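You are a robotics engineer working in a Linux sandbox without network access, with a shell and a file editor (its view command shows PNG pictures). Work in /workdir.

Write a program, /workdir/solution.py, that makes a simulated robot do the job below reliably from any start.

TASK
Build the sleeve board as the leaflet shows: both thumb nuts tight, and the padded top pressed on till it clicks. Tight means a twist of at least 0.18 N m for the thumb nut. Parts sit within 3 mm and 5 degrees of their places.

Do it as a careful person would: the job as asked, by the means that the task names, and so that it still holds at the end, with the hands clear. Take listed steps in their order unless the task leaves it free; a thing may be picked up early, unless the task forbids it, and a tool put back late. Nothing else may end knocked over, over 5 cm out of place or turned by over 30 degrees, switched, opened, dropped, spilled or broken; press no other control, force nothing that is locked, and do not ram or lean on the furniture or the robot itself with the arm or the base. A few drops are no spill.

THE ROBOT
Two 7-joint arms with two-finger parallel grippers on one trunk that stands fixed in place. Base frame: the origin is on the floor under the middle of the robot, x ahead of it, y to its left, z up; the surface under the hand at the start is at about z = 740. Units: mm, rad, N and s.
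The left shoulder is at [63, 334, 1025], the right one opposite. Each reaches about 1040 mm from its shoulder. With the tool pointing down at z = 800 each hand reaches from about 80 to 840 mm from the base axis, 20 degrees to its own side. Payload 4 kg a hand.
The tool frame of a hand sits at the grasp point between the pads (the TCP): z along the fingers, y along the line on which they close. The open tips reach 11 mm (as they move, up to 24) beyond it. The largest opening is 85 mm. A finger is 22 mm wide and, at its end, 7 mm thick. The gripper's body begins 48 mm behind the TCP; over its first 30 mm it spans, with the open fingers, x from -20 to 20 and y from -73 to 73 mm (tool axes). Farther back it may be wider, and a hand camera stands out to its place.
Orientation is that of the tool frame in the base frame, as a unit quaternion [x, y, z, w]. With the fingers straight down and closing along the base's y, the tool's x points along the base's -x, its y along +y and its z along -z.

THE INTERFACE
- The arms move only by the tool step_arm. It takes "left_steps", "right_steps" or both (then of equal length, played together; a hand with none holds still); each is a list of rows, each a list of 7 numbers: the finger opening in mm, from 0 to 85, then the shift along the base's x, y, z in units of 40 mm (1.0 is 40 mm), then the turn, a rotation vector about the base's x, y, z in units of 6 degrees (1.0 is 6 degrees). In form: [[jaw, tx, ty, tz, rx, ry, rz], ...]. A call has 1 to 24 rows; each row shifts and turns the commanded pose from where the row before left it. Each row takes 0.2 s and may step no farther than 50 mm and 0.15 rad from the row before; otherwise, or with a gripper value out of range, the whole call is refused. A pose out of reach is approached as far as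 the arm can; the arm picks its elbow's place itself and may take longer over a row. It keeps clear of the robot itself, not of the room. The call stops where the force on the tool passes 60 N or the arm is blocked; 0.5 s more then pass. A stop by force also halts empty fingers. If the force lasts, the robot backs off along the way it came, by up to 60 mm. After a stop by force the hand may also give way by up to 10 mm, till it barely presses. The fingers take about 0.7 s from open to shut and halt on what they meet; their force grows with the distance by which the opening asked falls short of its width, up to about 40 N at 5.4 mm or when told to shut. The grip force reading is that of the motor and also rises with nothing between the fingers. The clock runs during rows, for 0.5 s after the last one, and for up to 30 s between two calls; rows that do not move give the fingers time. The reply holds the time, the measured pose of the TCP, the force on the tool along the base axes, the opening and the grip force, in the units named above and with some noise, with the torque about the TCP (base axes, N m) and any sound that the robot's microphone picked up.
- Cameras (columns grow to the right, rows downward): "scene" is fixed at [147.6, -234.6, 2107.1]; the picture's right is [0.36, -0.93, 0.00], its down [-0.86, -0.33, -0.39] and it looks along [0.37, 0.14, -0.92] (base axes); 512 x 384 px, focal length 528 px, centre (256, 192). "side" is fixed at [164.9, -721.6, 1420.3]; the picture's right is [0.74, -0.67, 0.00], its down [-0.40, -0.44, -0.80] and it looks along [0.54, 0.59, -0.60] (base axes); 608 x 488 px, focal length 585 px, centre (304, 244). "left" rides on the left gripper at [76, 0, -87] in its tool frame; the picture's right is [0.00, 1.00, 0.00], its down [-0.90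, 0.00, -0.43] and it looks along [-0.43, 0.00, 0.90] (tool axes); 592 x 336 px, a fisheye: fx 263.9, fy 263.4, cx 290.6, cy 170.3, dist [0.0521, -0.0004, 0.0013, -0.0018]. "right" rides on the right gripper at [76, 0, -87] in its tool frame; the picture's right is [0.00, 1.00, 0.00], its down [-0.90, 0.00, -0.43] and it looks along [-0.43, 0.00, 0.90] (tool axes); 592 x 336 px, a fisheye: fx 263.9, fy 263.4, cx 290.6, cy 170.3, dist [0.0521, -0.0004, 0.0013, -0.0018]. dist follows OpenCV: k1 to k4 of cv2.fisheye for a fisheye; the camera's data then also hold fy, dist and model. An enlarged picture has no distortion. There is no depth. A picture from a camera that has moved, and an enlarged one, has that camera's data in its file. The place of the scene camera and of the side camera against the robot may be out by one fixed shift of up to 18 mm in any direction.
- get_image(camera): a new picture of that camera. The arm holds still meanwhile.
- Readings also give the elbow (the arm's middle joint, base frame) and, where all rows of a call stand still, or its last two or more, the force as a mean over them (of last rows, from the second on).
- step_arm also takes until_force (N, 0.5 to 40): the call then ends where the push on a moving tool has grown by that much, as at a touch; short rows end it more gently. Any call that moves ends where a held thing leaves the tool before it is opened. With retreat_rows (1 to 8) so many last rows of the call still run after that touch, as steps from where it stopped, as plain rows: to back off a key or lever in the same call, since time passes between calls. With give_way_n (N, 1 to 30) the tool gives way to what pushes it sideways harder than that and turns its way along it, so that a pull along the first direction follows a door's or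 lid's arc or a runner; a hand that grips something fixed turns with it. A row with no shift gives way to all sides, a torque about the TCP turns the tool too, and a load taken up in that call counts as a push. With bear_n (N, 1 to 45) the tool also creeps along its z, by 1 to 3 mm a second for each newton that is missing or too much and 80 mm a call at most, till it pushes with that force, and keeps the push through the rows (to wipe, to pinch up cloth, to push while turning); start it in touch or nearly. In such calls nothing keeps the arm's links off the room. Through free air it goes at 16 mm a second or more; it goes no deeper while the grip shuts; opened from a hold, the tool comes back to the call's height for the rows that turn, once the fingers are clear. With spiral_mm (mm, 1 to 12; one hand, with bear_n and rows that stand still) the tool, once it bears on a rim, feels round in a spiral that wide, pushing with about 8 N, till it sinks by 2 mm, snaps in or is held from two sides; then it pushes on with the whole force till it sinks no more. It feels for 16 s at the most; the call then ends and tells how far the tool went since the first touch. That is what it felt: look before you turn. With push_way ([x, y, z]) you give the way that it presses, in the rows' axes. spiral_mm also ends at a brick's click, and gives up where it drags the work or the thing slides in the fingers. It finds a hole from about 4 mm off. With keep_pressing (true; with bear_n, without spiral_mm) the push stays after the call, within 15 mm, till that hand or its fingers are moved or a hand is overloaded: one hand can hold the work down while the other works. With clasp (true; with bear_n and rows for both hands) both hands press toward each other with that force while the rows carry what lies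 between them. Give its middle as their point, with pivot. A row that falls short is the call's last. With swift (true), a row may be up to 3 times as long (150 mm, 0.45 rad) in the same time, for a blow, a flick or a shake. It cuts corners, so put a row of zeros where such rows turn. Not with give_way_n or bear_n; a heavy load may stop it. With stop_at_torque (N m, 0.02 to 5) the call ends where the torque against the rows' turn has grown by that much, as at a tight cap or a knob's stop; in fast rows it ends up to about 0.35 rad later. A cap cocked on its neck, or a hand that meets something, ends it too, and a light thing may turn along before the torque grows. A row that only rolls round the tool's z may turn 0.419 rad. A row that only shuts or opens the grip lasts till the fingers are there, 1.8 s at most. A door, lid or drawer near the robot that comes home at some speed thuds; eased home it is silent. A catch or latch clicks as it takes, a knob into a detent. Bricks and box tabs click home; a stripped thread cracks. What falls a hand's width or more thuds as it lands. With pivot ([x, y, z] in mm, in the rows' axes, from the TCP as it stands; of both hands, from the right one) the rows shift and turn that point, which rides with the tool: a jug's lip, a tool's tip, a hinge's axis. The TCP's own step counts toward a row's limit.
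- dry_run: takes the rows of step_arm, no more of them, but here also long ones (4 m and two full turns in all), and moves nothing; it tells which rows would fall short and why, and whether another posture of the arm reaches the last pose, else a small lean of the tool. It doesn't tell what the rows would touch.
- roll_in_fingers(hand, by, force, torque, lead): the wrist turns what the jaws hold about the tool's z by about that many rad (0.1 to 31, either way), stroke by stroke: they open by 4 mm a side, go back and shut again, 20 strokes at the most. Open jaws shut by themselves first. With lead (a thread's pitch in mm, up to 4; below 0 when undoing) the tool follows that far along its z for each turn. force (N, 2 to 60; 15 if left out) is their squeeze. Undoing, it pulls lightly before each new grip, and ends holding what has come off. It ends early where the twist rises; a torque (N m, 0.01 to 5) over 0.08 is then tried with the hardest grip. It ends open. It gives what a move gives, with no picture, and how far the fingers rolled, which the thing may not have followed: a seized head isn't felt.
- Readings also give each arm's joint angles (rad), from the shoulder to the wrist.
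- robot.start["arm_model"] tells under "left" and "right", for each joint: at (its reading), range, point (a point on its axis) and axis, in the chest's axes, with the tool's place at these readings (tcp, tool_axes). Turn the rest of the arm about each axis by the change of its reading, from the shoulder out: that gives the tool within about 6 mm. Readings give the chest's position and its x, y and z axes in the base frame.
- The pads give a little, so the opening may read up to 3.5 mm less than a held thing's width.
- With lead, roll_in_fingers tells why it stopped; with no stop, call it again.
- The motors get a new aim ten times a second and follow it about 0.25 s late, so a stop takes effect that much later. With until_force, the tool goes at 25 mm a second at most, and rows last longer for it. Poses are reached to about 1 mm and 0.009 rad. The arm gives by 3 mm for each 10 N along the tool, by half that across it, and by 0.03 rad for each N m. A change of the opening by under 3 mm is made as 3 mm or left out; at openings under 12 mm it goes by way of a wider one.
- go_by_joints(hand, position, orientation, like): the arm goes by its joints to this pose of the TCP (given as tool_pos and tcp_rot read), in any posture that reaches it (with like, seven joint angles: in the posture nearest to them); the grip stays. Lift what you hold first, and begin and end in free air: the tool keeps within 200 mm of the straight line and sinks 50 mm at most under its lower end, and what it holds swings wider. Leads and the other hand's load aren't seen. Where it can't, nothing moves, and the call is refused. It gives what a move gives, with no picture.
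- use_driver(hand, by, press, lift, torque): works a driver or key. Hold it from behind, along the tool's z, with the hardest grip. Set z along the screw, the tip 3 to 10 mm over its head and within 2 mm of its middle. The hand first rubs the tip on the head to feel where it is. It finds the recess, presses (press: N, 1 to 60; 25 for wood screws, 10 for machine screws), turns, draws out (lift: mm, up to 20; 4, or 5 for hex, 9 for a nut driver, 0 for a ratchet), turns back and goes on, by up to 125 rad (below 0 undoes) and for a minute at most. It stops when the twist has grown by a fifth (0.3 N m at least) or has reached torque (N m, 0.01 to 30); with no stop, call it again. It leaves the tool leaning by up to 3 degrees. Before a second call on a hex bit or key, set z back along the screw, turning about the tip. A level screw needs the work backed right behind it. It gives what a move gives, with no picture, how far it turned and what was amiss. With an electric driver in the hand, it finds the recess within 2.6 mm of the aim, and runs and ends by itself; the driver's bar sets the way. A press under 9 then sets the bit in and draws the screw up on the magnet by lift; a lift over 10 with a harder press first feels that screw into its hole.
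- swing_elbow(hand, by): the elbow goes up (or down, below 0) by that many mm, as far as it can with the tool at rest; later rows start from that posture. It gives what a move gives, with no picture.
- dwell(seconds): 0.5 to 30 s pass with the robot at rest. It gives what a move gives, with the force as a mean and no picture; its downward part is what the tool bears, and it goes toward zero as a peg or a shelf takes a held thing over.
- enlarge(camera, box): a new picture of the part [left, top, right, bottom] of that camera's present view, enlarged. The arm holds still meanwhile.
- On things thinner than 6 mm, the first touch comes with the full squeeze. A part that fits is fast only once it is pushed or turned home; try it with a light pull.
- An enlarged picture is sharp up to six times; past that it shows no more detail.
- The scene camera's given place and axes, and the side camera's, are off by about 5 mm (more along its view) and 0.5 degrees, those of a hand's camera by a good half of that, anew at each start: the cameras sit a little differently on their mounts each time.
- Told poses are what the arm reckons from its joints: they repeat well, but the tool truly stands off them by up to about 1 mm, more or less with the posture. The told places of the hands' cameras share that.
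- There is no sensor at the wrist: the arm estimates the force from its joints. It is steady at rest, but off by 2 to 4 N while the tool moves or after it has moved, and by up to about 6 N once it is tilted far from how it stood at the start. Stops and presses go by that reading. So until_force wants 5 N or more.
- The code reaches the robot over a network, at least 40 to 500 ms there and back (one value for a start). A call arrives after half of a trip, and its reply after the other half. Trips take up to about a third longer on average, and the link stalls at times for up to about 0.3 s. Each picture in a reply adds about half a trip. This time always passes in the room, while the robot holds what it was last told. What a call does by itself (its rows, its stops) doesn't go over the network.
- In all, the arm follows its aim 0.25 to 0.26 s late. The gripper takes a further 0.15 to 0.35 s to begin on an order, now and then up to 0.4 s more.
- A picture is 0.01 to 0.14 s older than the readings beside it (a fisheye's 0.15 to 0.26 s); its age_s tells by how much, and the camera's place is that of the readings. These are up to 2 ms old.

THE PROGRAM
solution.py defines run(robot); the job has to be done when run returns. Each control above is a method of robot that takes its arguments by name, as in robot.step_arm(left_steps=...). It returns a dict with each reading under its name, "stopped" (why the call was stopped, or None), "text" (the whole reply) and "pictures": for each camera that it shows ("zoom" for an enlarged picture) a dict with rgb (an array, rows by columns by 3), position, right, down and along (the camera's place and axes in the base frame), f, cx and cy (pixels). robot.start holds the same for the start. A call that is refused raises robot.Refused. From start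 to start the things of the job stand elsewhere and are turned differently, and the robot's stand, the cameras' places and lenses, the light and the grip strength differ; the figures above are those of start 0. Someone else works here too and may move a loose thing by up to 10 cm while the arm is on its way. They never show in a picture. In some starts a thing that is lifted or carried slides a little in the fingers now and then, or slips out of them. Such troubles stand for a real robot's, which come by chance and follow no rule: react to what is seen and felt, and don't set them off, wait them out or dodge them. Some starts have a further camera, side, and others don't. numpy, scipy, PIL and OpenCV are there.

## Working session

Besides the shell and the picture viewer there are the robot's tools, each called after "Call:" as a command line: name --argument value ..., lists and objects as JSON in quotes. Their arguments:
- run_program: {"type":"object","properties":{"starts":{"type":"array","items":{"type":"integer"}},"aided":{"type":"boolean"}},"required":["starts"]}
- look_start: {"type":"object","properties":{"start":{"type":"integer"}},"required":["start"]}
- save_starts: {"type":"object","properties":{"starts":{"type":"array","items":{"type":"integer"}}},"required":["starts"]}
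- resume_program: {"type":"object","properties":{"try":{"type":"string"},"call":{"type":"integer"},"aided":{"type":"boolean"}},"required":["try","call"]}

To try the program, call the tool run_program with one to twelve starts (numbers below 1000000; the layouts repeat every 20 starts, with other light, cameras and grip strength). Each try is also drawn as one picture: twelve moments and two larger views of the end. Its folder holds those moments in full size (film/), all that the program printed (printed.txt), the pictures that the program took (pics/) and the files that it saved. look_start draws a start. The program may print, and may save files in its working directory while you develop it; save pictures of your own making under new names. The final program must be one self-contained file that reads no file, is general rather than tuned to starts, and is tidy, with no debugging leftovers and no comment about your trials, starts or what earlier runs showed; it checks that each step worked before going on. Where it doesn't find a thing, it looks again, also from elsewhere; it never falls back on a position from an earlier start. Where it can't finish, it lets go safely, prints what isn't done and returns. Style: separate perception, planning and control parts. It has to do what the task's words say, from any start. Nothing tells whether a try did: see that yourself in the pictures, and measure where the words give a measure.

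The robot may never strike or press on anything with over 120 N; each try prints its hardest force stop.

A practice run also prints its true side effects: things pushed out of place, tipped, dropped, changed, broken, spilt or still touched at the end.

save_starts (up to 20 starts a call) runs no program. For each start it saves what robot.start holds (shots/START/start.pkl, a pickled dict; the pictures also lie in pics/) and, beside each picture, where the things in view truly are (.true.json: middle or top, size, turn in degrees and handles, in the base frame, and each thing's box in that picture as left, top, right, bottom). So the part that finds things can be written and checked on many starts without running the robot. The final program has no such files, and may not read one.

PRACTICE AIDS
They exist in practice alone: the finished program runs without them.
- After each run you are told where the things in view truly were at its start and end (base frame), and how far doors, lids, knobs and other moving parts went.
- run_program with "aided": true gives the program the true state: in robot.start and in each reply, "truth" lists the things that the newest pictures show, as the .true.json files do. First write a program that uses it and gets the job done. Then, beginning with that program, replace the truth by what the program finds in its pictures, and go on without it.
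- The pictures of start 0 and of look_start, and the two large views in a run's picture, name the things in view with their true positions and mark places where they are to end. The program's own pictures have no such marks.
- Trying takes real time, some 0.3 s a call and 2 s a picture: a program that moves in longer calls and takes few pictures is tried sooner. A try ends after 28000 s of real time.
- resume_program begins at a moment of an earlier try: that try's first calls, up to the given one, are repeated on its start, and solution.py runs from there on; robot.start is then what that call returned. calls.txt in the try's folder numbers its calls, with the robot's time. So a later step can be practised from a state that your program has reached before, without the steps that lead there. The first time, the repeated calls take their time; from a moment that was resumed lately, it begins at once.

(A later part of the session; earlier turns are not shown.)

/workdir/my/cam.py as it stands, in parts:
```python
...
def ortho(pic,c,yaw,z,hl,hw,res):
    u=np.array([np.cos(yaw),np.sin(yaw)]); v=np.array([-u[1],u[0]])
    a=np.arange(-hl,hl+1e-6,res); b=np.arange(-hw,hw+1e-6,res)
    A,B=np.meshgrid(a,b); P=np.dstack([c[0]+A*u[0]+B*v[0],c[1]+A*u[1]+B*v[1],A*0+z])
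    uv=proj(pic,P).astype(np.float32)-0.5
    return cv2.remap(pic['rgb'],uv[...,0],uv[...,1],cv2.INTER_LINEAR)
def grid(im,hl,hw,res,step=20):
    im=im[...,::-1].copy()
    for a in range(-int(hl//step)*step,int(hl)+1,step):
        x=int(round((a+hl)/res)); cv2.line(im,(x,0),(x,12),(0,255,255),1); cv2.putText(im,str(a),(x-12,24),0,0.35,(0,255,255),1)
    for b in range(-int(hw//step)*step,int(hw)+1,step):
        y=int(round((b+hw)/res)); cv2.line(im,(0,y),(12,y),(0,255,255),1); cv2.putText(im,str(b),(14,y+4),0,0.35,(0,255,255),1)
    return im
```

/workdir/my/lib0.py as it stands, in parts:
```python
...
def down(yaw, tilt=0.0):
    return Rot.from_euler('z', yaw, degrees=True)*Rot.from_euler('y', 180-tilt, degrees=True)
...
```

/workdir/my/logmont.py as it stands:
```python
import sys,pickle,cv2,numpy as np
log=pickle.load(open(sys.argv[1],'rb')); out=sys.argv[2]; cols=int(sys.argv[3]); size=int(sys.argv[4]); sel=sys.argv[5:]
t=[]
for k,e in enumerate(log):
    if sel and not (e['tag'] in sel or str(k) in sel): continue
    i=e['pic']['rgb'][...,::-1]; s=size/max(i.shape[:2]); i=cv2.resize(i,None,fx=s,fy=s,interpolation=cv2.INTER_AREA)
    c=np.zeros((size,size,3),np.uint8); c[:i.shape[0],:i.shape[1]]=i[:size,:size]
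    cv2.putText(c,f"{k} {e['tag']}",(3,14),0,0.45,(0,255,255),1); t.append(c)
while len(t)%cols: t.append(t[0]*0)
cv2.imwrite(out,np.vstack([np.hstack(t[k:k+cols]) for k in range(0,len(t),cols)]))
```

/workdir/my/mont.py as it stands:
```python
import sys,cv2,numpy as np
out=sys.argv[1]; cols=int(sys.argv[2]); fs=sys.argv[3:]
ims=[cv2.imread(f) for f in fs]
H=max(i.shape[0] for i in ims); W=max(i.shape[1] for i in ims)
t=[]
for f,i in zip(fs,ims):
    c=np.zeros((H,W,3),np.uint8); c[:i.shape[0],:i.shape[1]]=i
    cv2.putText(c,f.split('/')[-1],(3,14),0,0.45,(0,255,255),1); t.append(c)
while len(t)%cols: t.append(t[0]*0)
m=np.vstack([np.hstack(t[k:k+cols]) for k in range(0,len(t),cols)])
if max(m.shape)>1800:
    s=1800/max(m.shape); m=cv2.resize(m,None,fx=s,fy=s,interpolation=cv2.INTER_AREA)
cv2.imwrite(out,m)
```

Call:
run_program --starts '[0]'

```text
start 0: the program ran to its end; ended at 69 s after 62 calls; force stops 0; side effects: sb pad is still touched; picture: runs/004_start0/film.png
truly, at the start (base frame, mm): sleeve board base middle [578.0, -11.0, 803.0], turned 166.0 degrees; sleeve board arm middle [701.0, -332.0, 767.0], turned 179.0 degrees; wooden post middle [697.0, 288.0, 783.0], turned -87.0 degrees; washer middle [580.0, 282.0, 755.0], turned -87.0 degrees; wooden post middle [701.0, 198.0, 783.0], turned -87.0 degrees; washer middle [584.0, 192.0, 755.0], turned -87.0 degrees; thumb nut middle [635.0, 285.0, 752.0], turned -87.0 degrees; thumb nut middle [639.0, 195.0, 752.0], turned -87.0 degrees; padded top middle [700.0, -426.0, 768.0], turned 179.0 degrees; sleeve board parts tray middle [637.0, 240.0, 747.0], turned -87.0 degrees; small orange t-shirt middle [619.0, 546.0, 775.0], its own corners (two of the hem, then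 the upper outer ends) [[536.0, 533.0, 747.0], [604.0, 549.0, 745.0], [661.0, 440.0, 745.0], [563.0, 621.0, 745.0]], the middle of its top edge [695.0, 517.0, 749.0], 20% lying open; ironing tub middle [703.0, 532.0, 780.0], turned -91.0 degrees; sleeve board tray middle [698.0, -379.0, 750.0], turned -91.0 degrees; sleeve board leaflet middle [886.0, -50.0, 873.0], turned -88.0 degrees; small orange t-shirt middle [791.0, 528.0, 775.0], its own corners (two of the hem, then the upper outer ends) [[761.0, 520.0, 746.0], [787.0, 510.0, 745.0], [853.0, 442.0, 745.0], [780.0, 628.0, 746.0]], the middle of its top edge [834.0, 556.0, 746.0], 20% lying open
truly, at the end (base frame, mm): sleeve board base middle [578.0, -11.0, 803.0], turned 166.0 degrees; sleeve board arm middle [701.0, -332.0, 767.0], turned 179.0 degrees; wooden post middle [697.0, 288.0, 783.0], turned -87.0 degrees; washer middle [580.0, 282.0, 755.0], turned -87.0 degrees; wooden post middle [701.0, 198.0, 783.0], turned -87.0 degrees; washer middle [584.0, 192.0, 755.0], turned -87.0 degrees; thumb nut middle [635.0, 285.0, 752.0], turned -87.0 degrees; thumb nut middle [639.0, 195.0, 752.0], turned -87.0 degrees; padded top middle [461.0, -244.0, 950.0], turned 179.0 degrees; sleeve board tray middle [698.0, -379.0, 750.0], turned -91.0 degrees; sleeve board parts tray middle [637.0, 240.0, 747.0], turned -87.0 degrees; sleeve board leaflet middle [886.0, -50.0, 873.0], turned -88.0 degrees
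']
dwell t 48.6 left [420.5, 179.6, 752.8] [0.709, 0.705, -0.001, 0.001] F [0.3, -0.5, 0.6] T [-0.17, 0.1, -0.03] w 80.0 0.2 q [0.611, 0.696, 0.311, 2.059, -0.471, 0.452, -1.504] None
up10 t 49.3 left [420.4, 179.6, 762.6] [0.709, 0.705, -0.001, 0.002] F [0.3, -0.2, 0.9] T [-0.17, -0.01, -0.02] w 80.0 0.0 q [0.623, 0.674, 0.326, 2.059, -0.459, 0.476, -1.515] None
move err [-0.4  0.2  0.6] [0.0028 0.0028 0.0028] t 50.7 left [419.6, 180.2, 900.6] [0.706, 0.708, 0.0, -0.002] F [-0.3, 0.8, -0.4] T [-0.29, -0.07, -0.04] w 0.0 28.6 q [0.782, 0.398, 0.522, 1.927, -0.251, 0.885, -1.705] None
shut t 52.1 left [419.4, 180.3, 900.0] [0.706, 0.708, 0.0, -0.003] F [0.2, 0.0, -0.1] T [-0.17, 0.0, -0.03] w 0.0 28.3 q [0.78, 0.4, 0.522, 1.927, -0.251, 0.887, -1.705] None
move err [ 0.  -0.5 -0.4] [-0.0021 -0.006  -0.0005] t 55.4 right [690.0, -426.5, 859.6] [1.0, -0.009, 0.003, 0.001] F [1.8, -0.9, -1.2] T [-0.07, 0.18, -0.27] w 85.1 0.1 q [-0.105, 0.935, 0.119, 0.976, -0.099, 1.229, 0.19] None
move err [-0.3  0.   0.5] [ 0.0021  0.006  -0.0005] t 56.6 right [689.7, -426.0, 779.5] [1.0, -0.009, -0.003, -0.001] F [0.0, 0.9, -1.4] T [-0.19, 0.08, -0.06] w 85.1 0.0 q [-0.108, 1.037, 0.106, 1.031, -0.106, 1.084, 0.197] None
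grip t 58.5 right [689.3, -425.7, 779.3] [1.0, -0.008, -0.004, -0.002] F [-0.7, -0.5, -0.8] T [0.06, 0.04, -0.17] w 59.2 39.1 q [-0.108, 1.037, 0.106, 1.033, -0.106, 1.084, 0.197] None
lift t 59.9 right [689.5, -425.9, 839.5] [1.0, -0.008, -0.004, -0.002] F [0.6, -0.4, -0.8] T [0.15, 0.1, -0.08] w 59.2 39.5 q [-0.11, 0.965, 0.11, 0.981, -0.098, 1.206, 0.192] None
move err [ 0.1 -0.4 -0.4] [-0.004  -0.004  -0.0005] t 62.5 right [450.1, -250.4, 959.6] [1.0, -0.009, 0.002, 0.002] F [0.7, 0.0, -2.9] T [-0.07, 0.11, -0.17] w 59.2 39.6 q [0.265, 0.3, 0.082, 1.796, -0.023, 1.044, -0.192] None
move err [ 0.  -0.7 -0.1] [ 0.0042 -0.0042 -0.0028] t 64.3 left [450.0, 49.3, 999.9] [0.708, 0.706, 0.003, 0.0] F [0.2, -0.4, -0.4] T [0.03, 0.18, -0.04] w 84.8 0.2 q [0.948, 0.466, 0.506, 1.449, -0.223, 1.285, -1.991] None
move err [0.7 0.7 0.7] [-0.0064  0.0028  0.0015] t 66.8 left [450.7, -49.3, 900.7] [0.577, 0.579, -0.408, 0.407] F [-1.0, -0.1, -0.5] T [0.29, -0.02, -0.15] w 84.8 0.0 q [0.082, 0.853, -0.195, 2.018, -1.642, 1.044, -0.286] None
move err [ 0.1  0.4 -0.4] [ 0.0029 -0.0014  0.0002] t 68.7 right [450.1, -249.6, 959.6] [0.953, -0.008, -0.002, -0.302] F [1.0, 1.2, -3.2] T [-0.07, 0.15, 0.0] w 59.2 39.6 q [-0.258, 0.391, -0.012, 1.874, -0.656, 1.14, 0.592] None
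```

```bash
cd /workdir; sed 's/ q \[.*\]//' runs/004_start0/printed.txt | cut -c1-220 | head -40; python3 my/logmont.py runs/004_start0/log.pkl my/a.png 3 560 0 2 4 5 6 7 8 9 10
```

```text
move err [-0.4 -0.6  0.2] [ 0.     -0.0028  0.0014] t 3.0 right [449.6, -350.6, 1000.2] [0.707, 0.708, 0.001, 0.001] F [0.1, -0.3, 0.1] T [0.07, 0.02, -0.15] w 85.1 0.1 None
move err [ 0.1  0.2 -0.5] [ 0.0042 -0.0042 -0.0014] t 5.9 left [420.1, 180.2, 819.5] [0.708, 0.707, 0.003, 0.0] F [0.6, 0.4, 0.4] T [-0.26, 0.21, 0.07] w 40.0 0.1 None
dwell t 7.0 left [420.3, 180.3, 820.0] [0.706, 0.708, 0.002, 0.001] F [0.9, 0.5, 0.0] T [-0.26, 0.26, 0.07] w 40.0 0.1 None
dwell t 8.1 left [420.3, 180.4, 820.0] [0.706, 0.708, 0.002, 0.001] F [0.7, 0.6, 0.3] T [-0.28, 0.24, 0.07] w 40.0 0.0 None
dwell t 9.1 left [420.3, 180.4, 820.0] [0.706, 0.708, 0.002, 0.001] F [0.8, 0.6, 0.2] T [-0.27, 0.25, 0.07] w 40.0 0.0 None
zero t 9.9 left [420.3, 180.4, 820.0] [0.706, 0.708, 0.002, 0.001] F [0.8, 0.7, 0.1] T [-0.29, 0.24, 0.07] w 40.0 0.0 None
zero t 10.6 left [420.3, 180.4, 820.0] [0.706, 0.708, 0.002, 0.001] F [0.7, 0.5, 0.2] T [-0.26, 0.23, 0.07] w 40.0 0.0 None
zero t 11.4 left [420.3, 180.4, 820.0] [0.706, 0.708, 0.002, 0.001] F [0.7, 0.5, 0.0] T [-0.27, 0.23, 0.07] w 40.0 0.0 None
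zero t 12.2 left [420.3, 180.4, 820.0] [0.706, 0.708, 0.002, 0.001] F [0.9, 0.4, 0.3] T [-0.25, 0.26, 0.07] w 40.0 0.1 None
zero t 12.9 left [420.3, 180.4, 820.0] [0.706, 0.708, 0.002, 0.001] F [0.7, 0.7, 0.1] T [-0.29, 0.23, 0.06] w 40.0 0.1 None
x+.3 t 13.7 left [420.3, 180.4, 820.0] [0.706, 0.708, 0.002, 0.001] F [0.8, 0.4, 0.2] T [-0.25, 0.24, 0.06] w 40.0 0.0 None
x+.3 t 14.5 left [420.3, 180.4, 820.0] [0.706, 0.708, 0.002, 0.001] F [0.7, 0.7, 0.2] T [-0.29, 0.23, 0.07] w 40.0 0.0 None
x+.3 t 15.2 left [421.3, 180.3, 820.3] [0.706, 0.708, 0.002, 0.001] F [0.7, -0.4, 0.3] T [-0.13, 0.19, 0.04] w 40.0 0.1 None
x+.3 t 16.0 left [421.2, 180.3, 820.1] [0.706, 0.708, 0.002, 0.001] F [0.8, -0.5, 0.4] T [-0.11, 0.21, 0.03] w 40.0 0.0 None
x+.3 t 16.8 left [421.2, 180.3, 820.2] [0.706, 0.708, 0.002, 0.001] F [0.9, -0.6, 0.5] T [-0.1, 0.22, 0.03] w 40.0 0.0 None
x+.3 t 17.5 left [421.2, 180.3, 820.2] [0.706, 0.708, 0.002, 0.001] F [0.8, -0.6, 0.5] T [-0.1, 0.21, 0.03] w 40.0 0.1 None
z-2 t 18.5 left [422.2, 180.1, 818.5] [0.706, 0.708, 0.002, 0.001] F [-0.4, -0.1, -0.8] T [-0.17, 0.07, -0.07] w 40.0 0.1 None
z-2 t 19.4 left [422.2, 180.2, 816.4] [0.706, 0.708, 0.002, 0.0] F [0.5, -1.2, 0.2] T [-0.07, 0.22, -0.03] w 40.0 0.0 None
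z-2 t 20.4 left [421.9, 181.0, 814.2] [0.706, 0.708, 0.002, 0.0] F [1.6, -1.1, 0.5] T [-0.07, 0.32, -0.09] w 40.0 0.1 None
z-2 t 21.4 left [422.4, 180.4, 811.7] [0.706, 0.708, 0.002, 0.0] F [1.6, 0.5, -0.3] T [-0.28, 0.31, -0.13] w 40.0 0.1 None
z-2 t 22.3 left [422.2, 180.3, 810.9] [0.706, 0.708, 0.002, 0.0] F [0.9, -0.2, -0.1] T [-0.14, 0.23, -0.12] w 40.0 0.1 None
z-2 t 23.3 left [422.0, 180.1, 808.3] [0.706, 0.708, 0.002, 0.001] F [0.7, -0.9, 0.2] T [-0.04, 0.27, -0.06] w 40.0 0.0 None
z-4 uf t 24.2 left [422.3, 180.1, 804.5] [0.706, 0.708, 0.002, 0.0] F [0.9, -0.8, 0.7] T [-0.1, 0.26, -0.02] w 40.0 0.1 None
z-4 uf t 25.2 left [421.4, 180.2, 800.7] [0.706, 0.708, 0.002, 0.0] F [0.6, -0.4, 0.0] T [-0.02, 0.13, 0.03] w 40.0 0.1 None
z-4 uf t 26.3 left [421.6, 179.9, 796.0] [0.706, 0.708, 0.002, 0.0] F [0.1, -0.4, 0.4] T [-0.09, 0.04, 0.04] w 40.0 0.1 None
move err [0.2 0.7 0.2] [-0.0014  0.0042  0.0028] t 27.5 left [420.2, 180.7, 775.2] [0.706, 0.708, -0.002, -0.001] F [1.1, -0.1, 0.3] T [-0.11, 0.3, -0.01] w 24.0 0.1 None
touch 24 t 29.9 left [420.5, 180.5, 763.9] [0.706, 0.708, -0.001, 0.0] F [0.8, -0.4, 1.3] T [0.04, 0.21, -0.09] w 24.0 0.0 stopped in row 9 (left hand): the force on the tool changed by as much as was asked; the commande
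time: 29.9 ["left joints allow a turn about the tool's z of", 'stopped in row 9 (left hand)']
dwell t 31.0 left [420.6, 180.6, 763.9] [0.709, 0.705, -0.001, 0.0] F [0.2, -0.5, 0.1] T [0.06, 0.07, -0.11] w 24.0 0.1 None
up10 t 31.7 left [420.1, 180.7, 774.5] [0.709, 0.705, -0.001, 0.001] F [0.8, -0.1, -0.6] T [-0.07, 0.23, -0.12] w 24.0 0.1 None
move err [ 0.4 -0.8 -0.8] [-0.0028  0.      0.0028] t 33.0 left [420.4, 179.2, 774.2] [0.706, 0.708, -0.001, 0.001] F [1.4, -0.6, 0.0] T [0.05, 0.24, -0.1] w 36.0 0.0 None
touch 36 t 35.2 left [419.9, 179.7, 763.0] [0.706, 0.708, -0.001, 0.001] F [1.0, -0.3, 0.5] T [0.0, 0.11, 0.03] w 36.0 0.1 stopped in row 8 (left hand): the force on the tool changed by as much as was asked; the commande
time: 35.2 ["left joints allow a turn about the tool's z of", 'stopped in row 8 (left hand)']
dwell t 36.3 left [419.9, 179.6, 763.0] [0.706, 0.708, -0.001, 0.001] F [0.8, -0.3, 0.4] T [0.0, 0.07, 0.02] w 36.0 0.0 None
up10 t 37.0 left [420.1, 179.6, 773.6] [0.706, 0.708, -0.001, 0.002] F [0.8, -0.5, -0.2] T [-0.05, 0.14, -0.11] w 36.0 0.1 None
move err [ 0.2  0.1 -0.9] [0.0042 0.0014 0.0028] t 38.3 left [420.2, 180.1, 774.1] [0.706, 0.708, 0.001, -0.002] F [0.9, -0.6, 0.1] T [-0.1, 0.15, -0.06] w 60.0 0.0 None
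touch 60 t 41.0 left [420.6, 180.1, 759.1] [0.706, 0.708, 0.001, -0.002] F [1.7, -0.3, 0.5] T [-0.05, 0.27, -0.04] w 60.0 0.3 stopped in row 11 (left hand): the force on the tool changed by as much as was asked; the comm
time: 41.0 ["left joints allow a turn about the tool's z of", 'stopped in row 11 (left hand)']
dwell t 42.0 left [420.6, 180.1, 759.1] [0.706, 0.708, 0.001, -0.003] F [1.8, -0.3, 0.5] T [-0.03, 0.28, -0.03] w 60.0 0.1 None
up10 t 42.8 left [420.0, 180.3, 768.5] [0.706, 0.708, 0.001, -0.003] F [-0.8, 0.6, -0.9] T [-0.19, -0.12, -0.12] w 60.0 0.0 None
```

View /workdir/my/a.png

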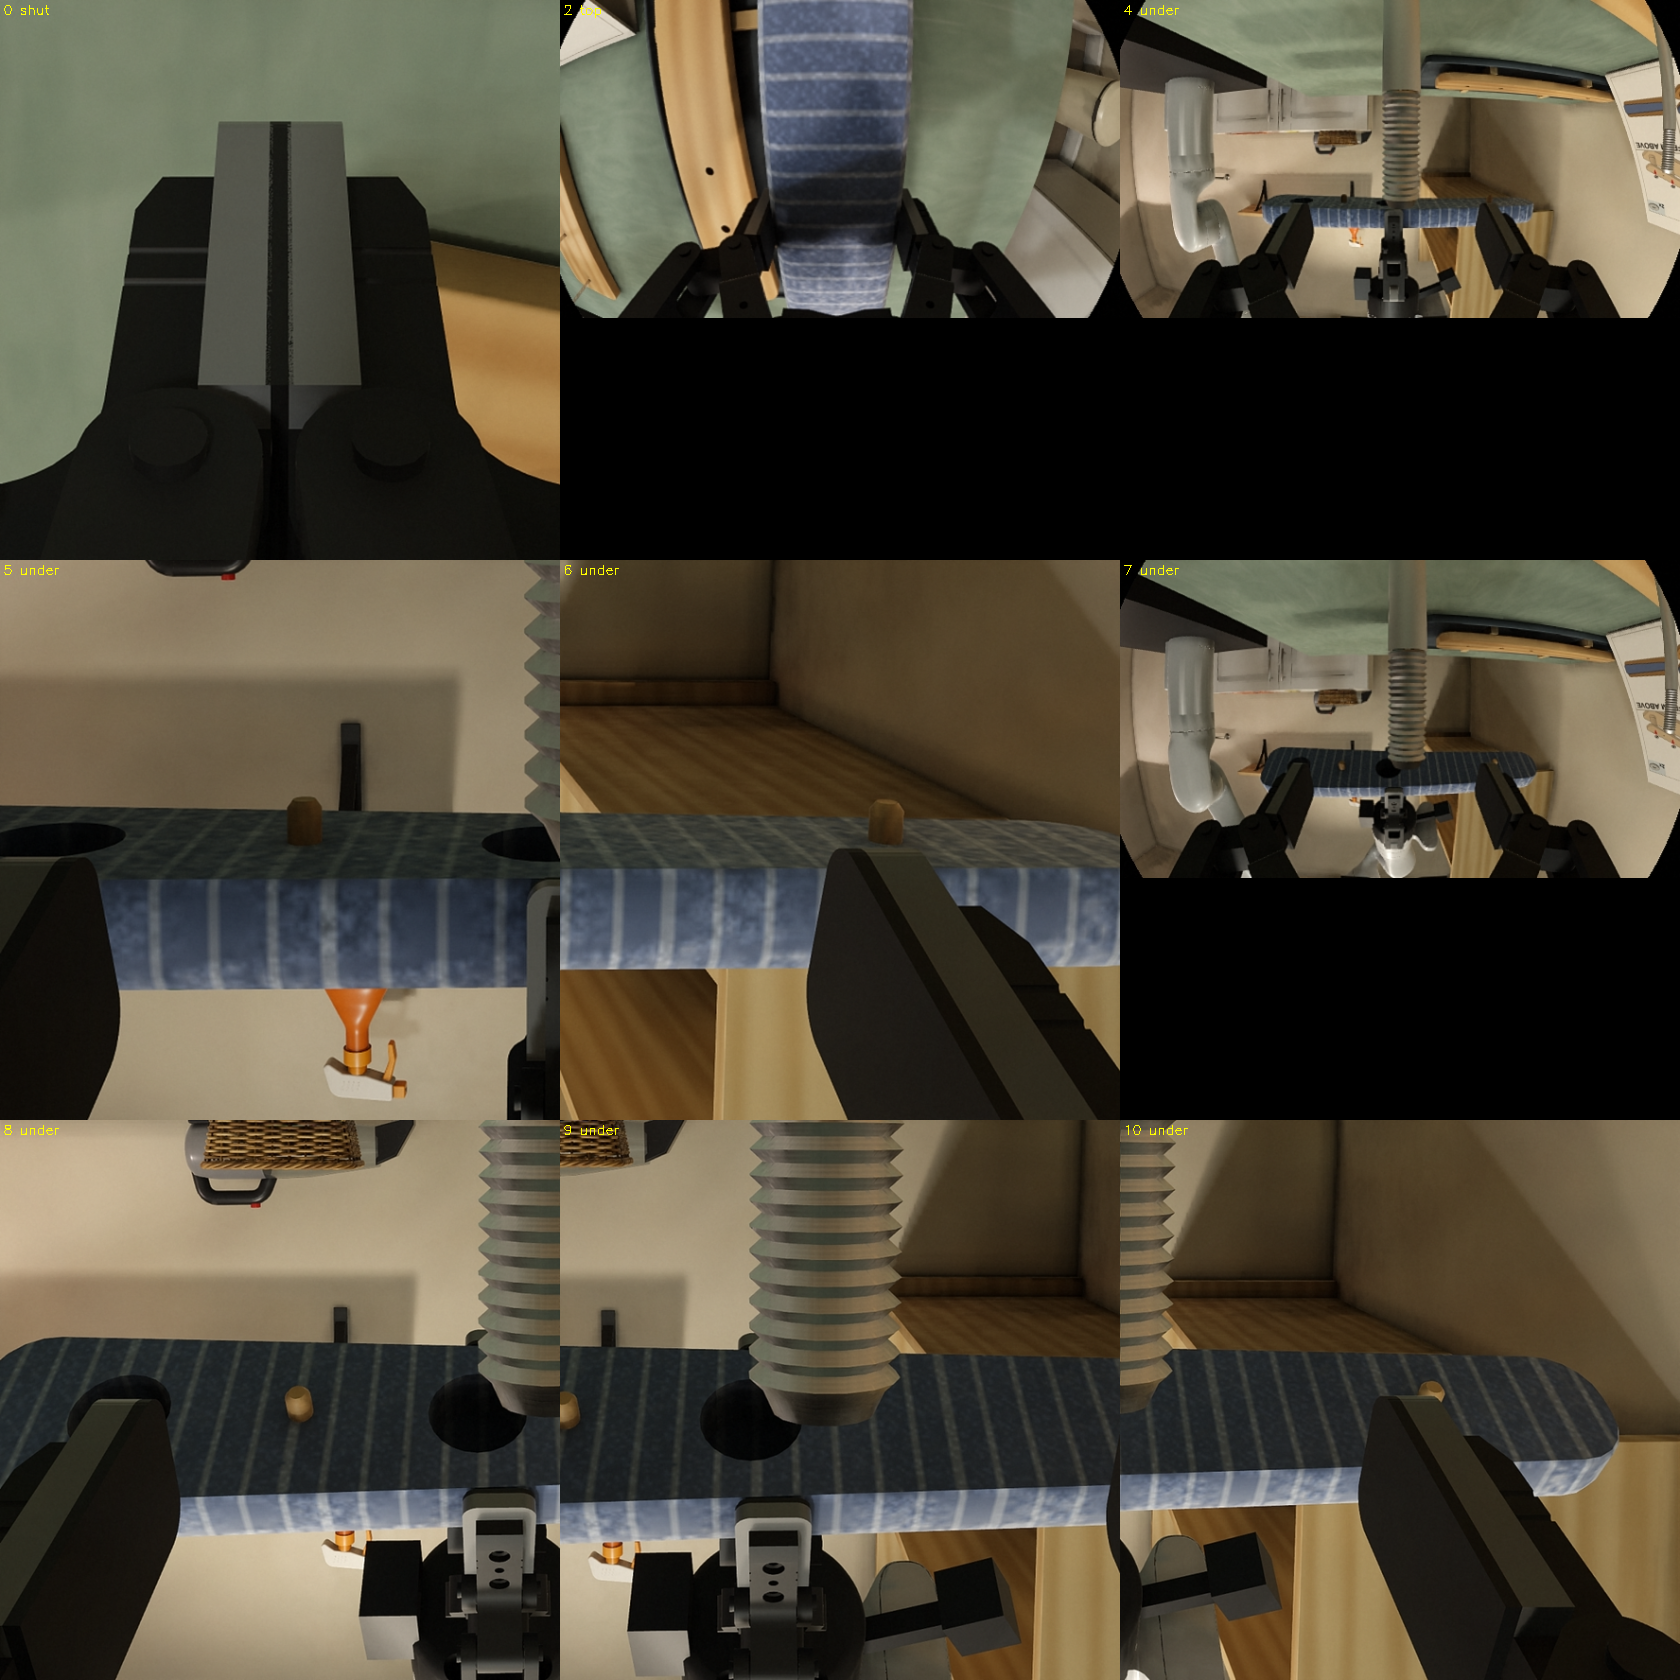

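```bash
cd /workdir
grep -h "stopped in row" runs/004_start0/printed.txt | head -1 | cut -c200-; python3 -c "
import sys; sys.path.insert(0,'my')
from cam import *
log=pickle.load(open('runs/003_start0/log.pkl','rb'))
t=[]
for k,c,z,h in ((3,(584,192),757,16),(5,(584,192),757,16),(7,(639,195),759,16),(8,(639,195),759,16),(10,(701,198),821,22),(22,(452,20.4),867,16)):
    p=log[k]['pic']; yaw=np.arctan2(p['right'][1],p['right'][0])
    o=ortho(p,c,yaw,z,h+2,h+2,(h+2)/270.); t.append(cv2.resize(grid(o,h+2,h+2,(h+2)/270.,4),(540,540)))
cv2.imwrite('my/a.png',np.vstack([np.hstack(t[:3]),np.hstack(t[3:])]))
"
```

```text
nd): the force on the tool changed by as much as was asked; the commanded pose now lies on the row's line, as far along as the tool got
```

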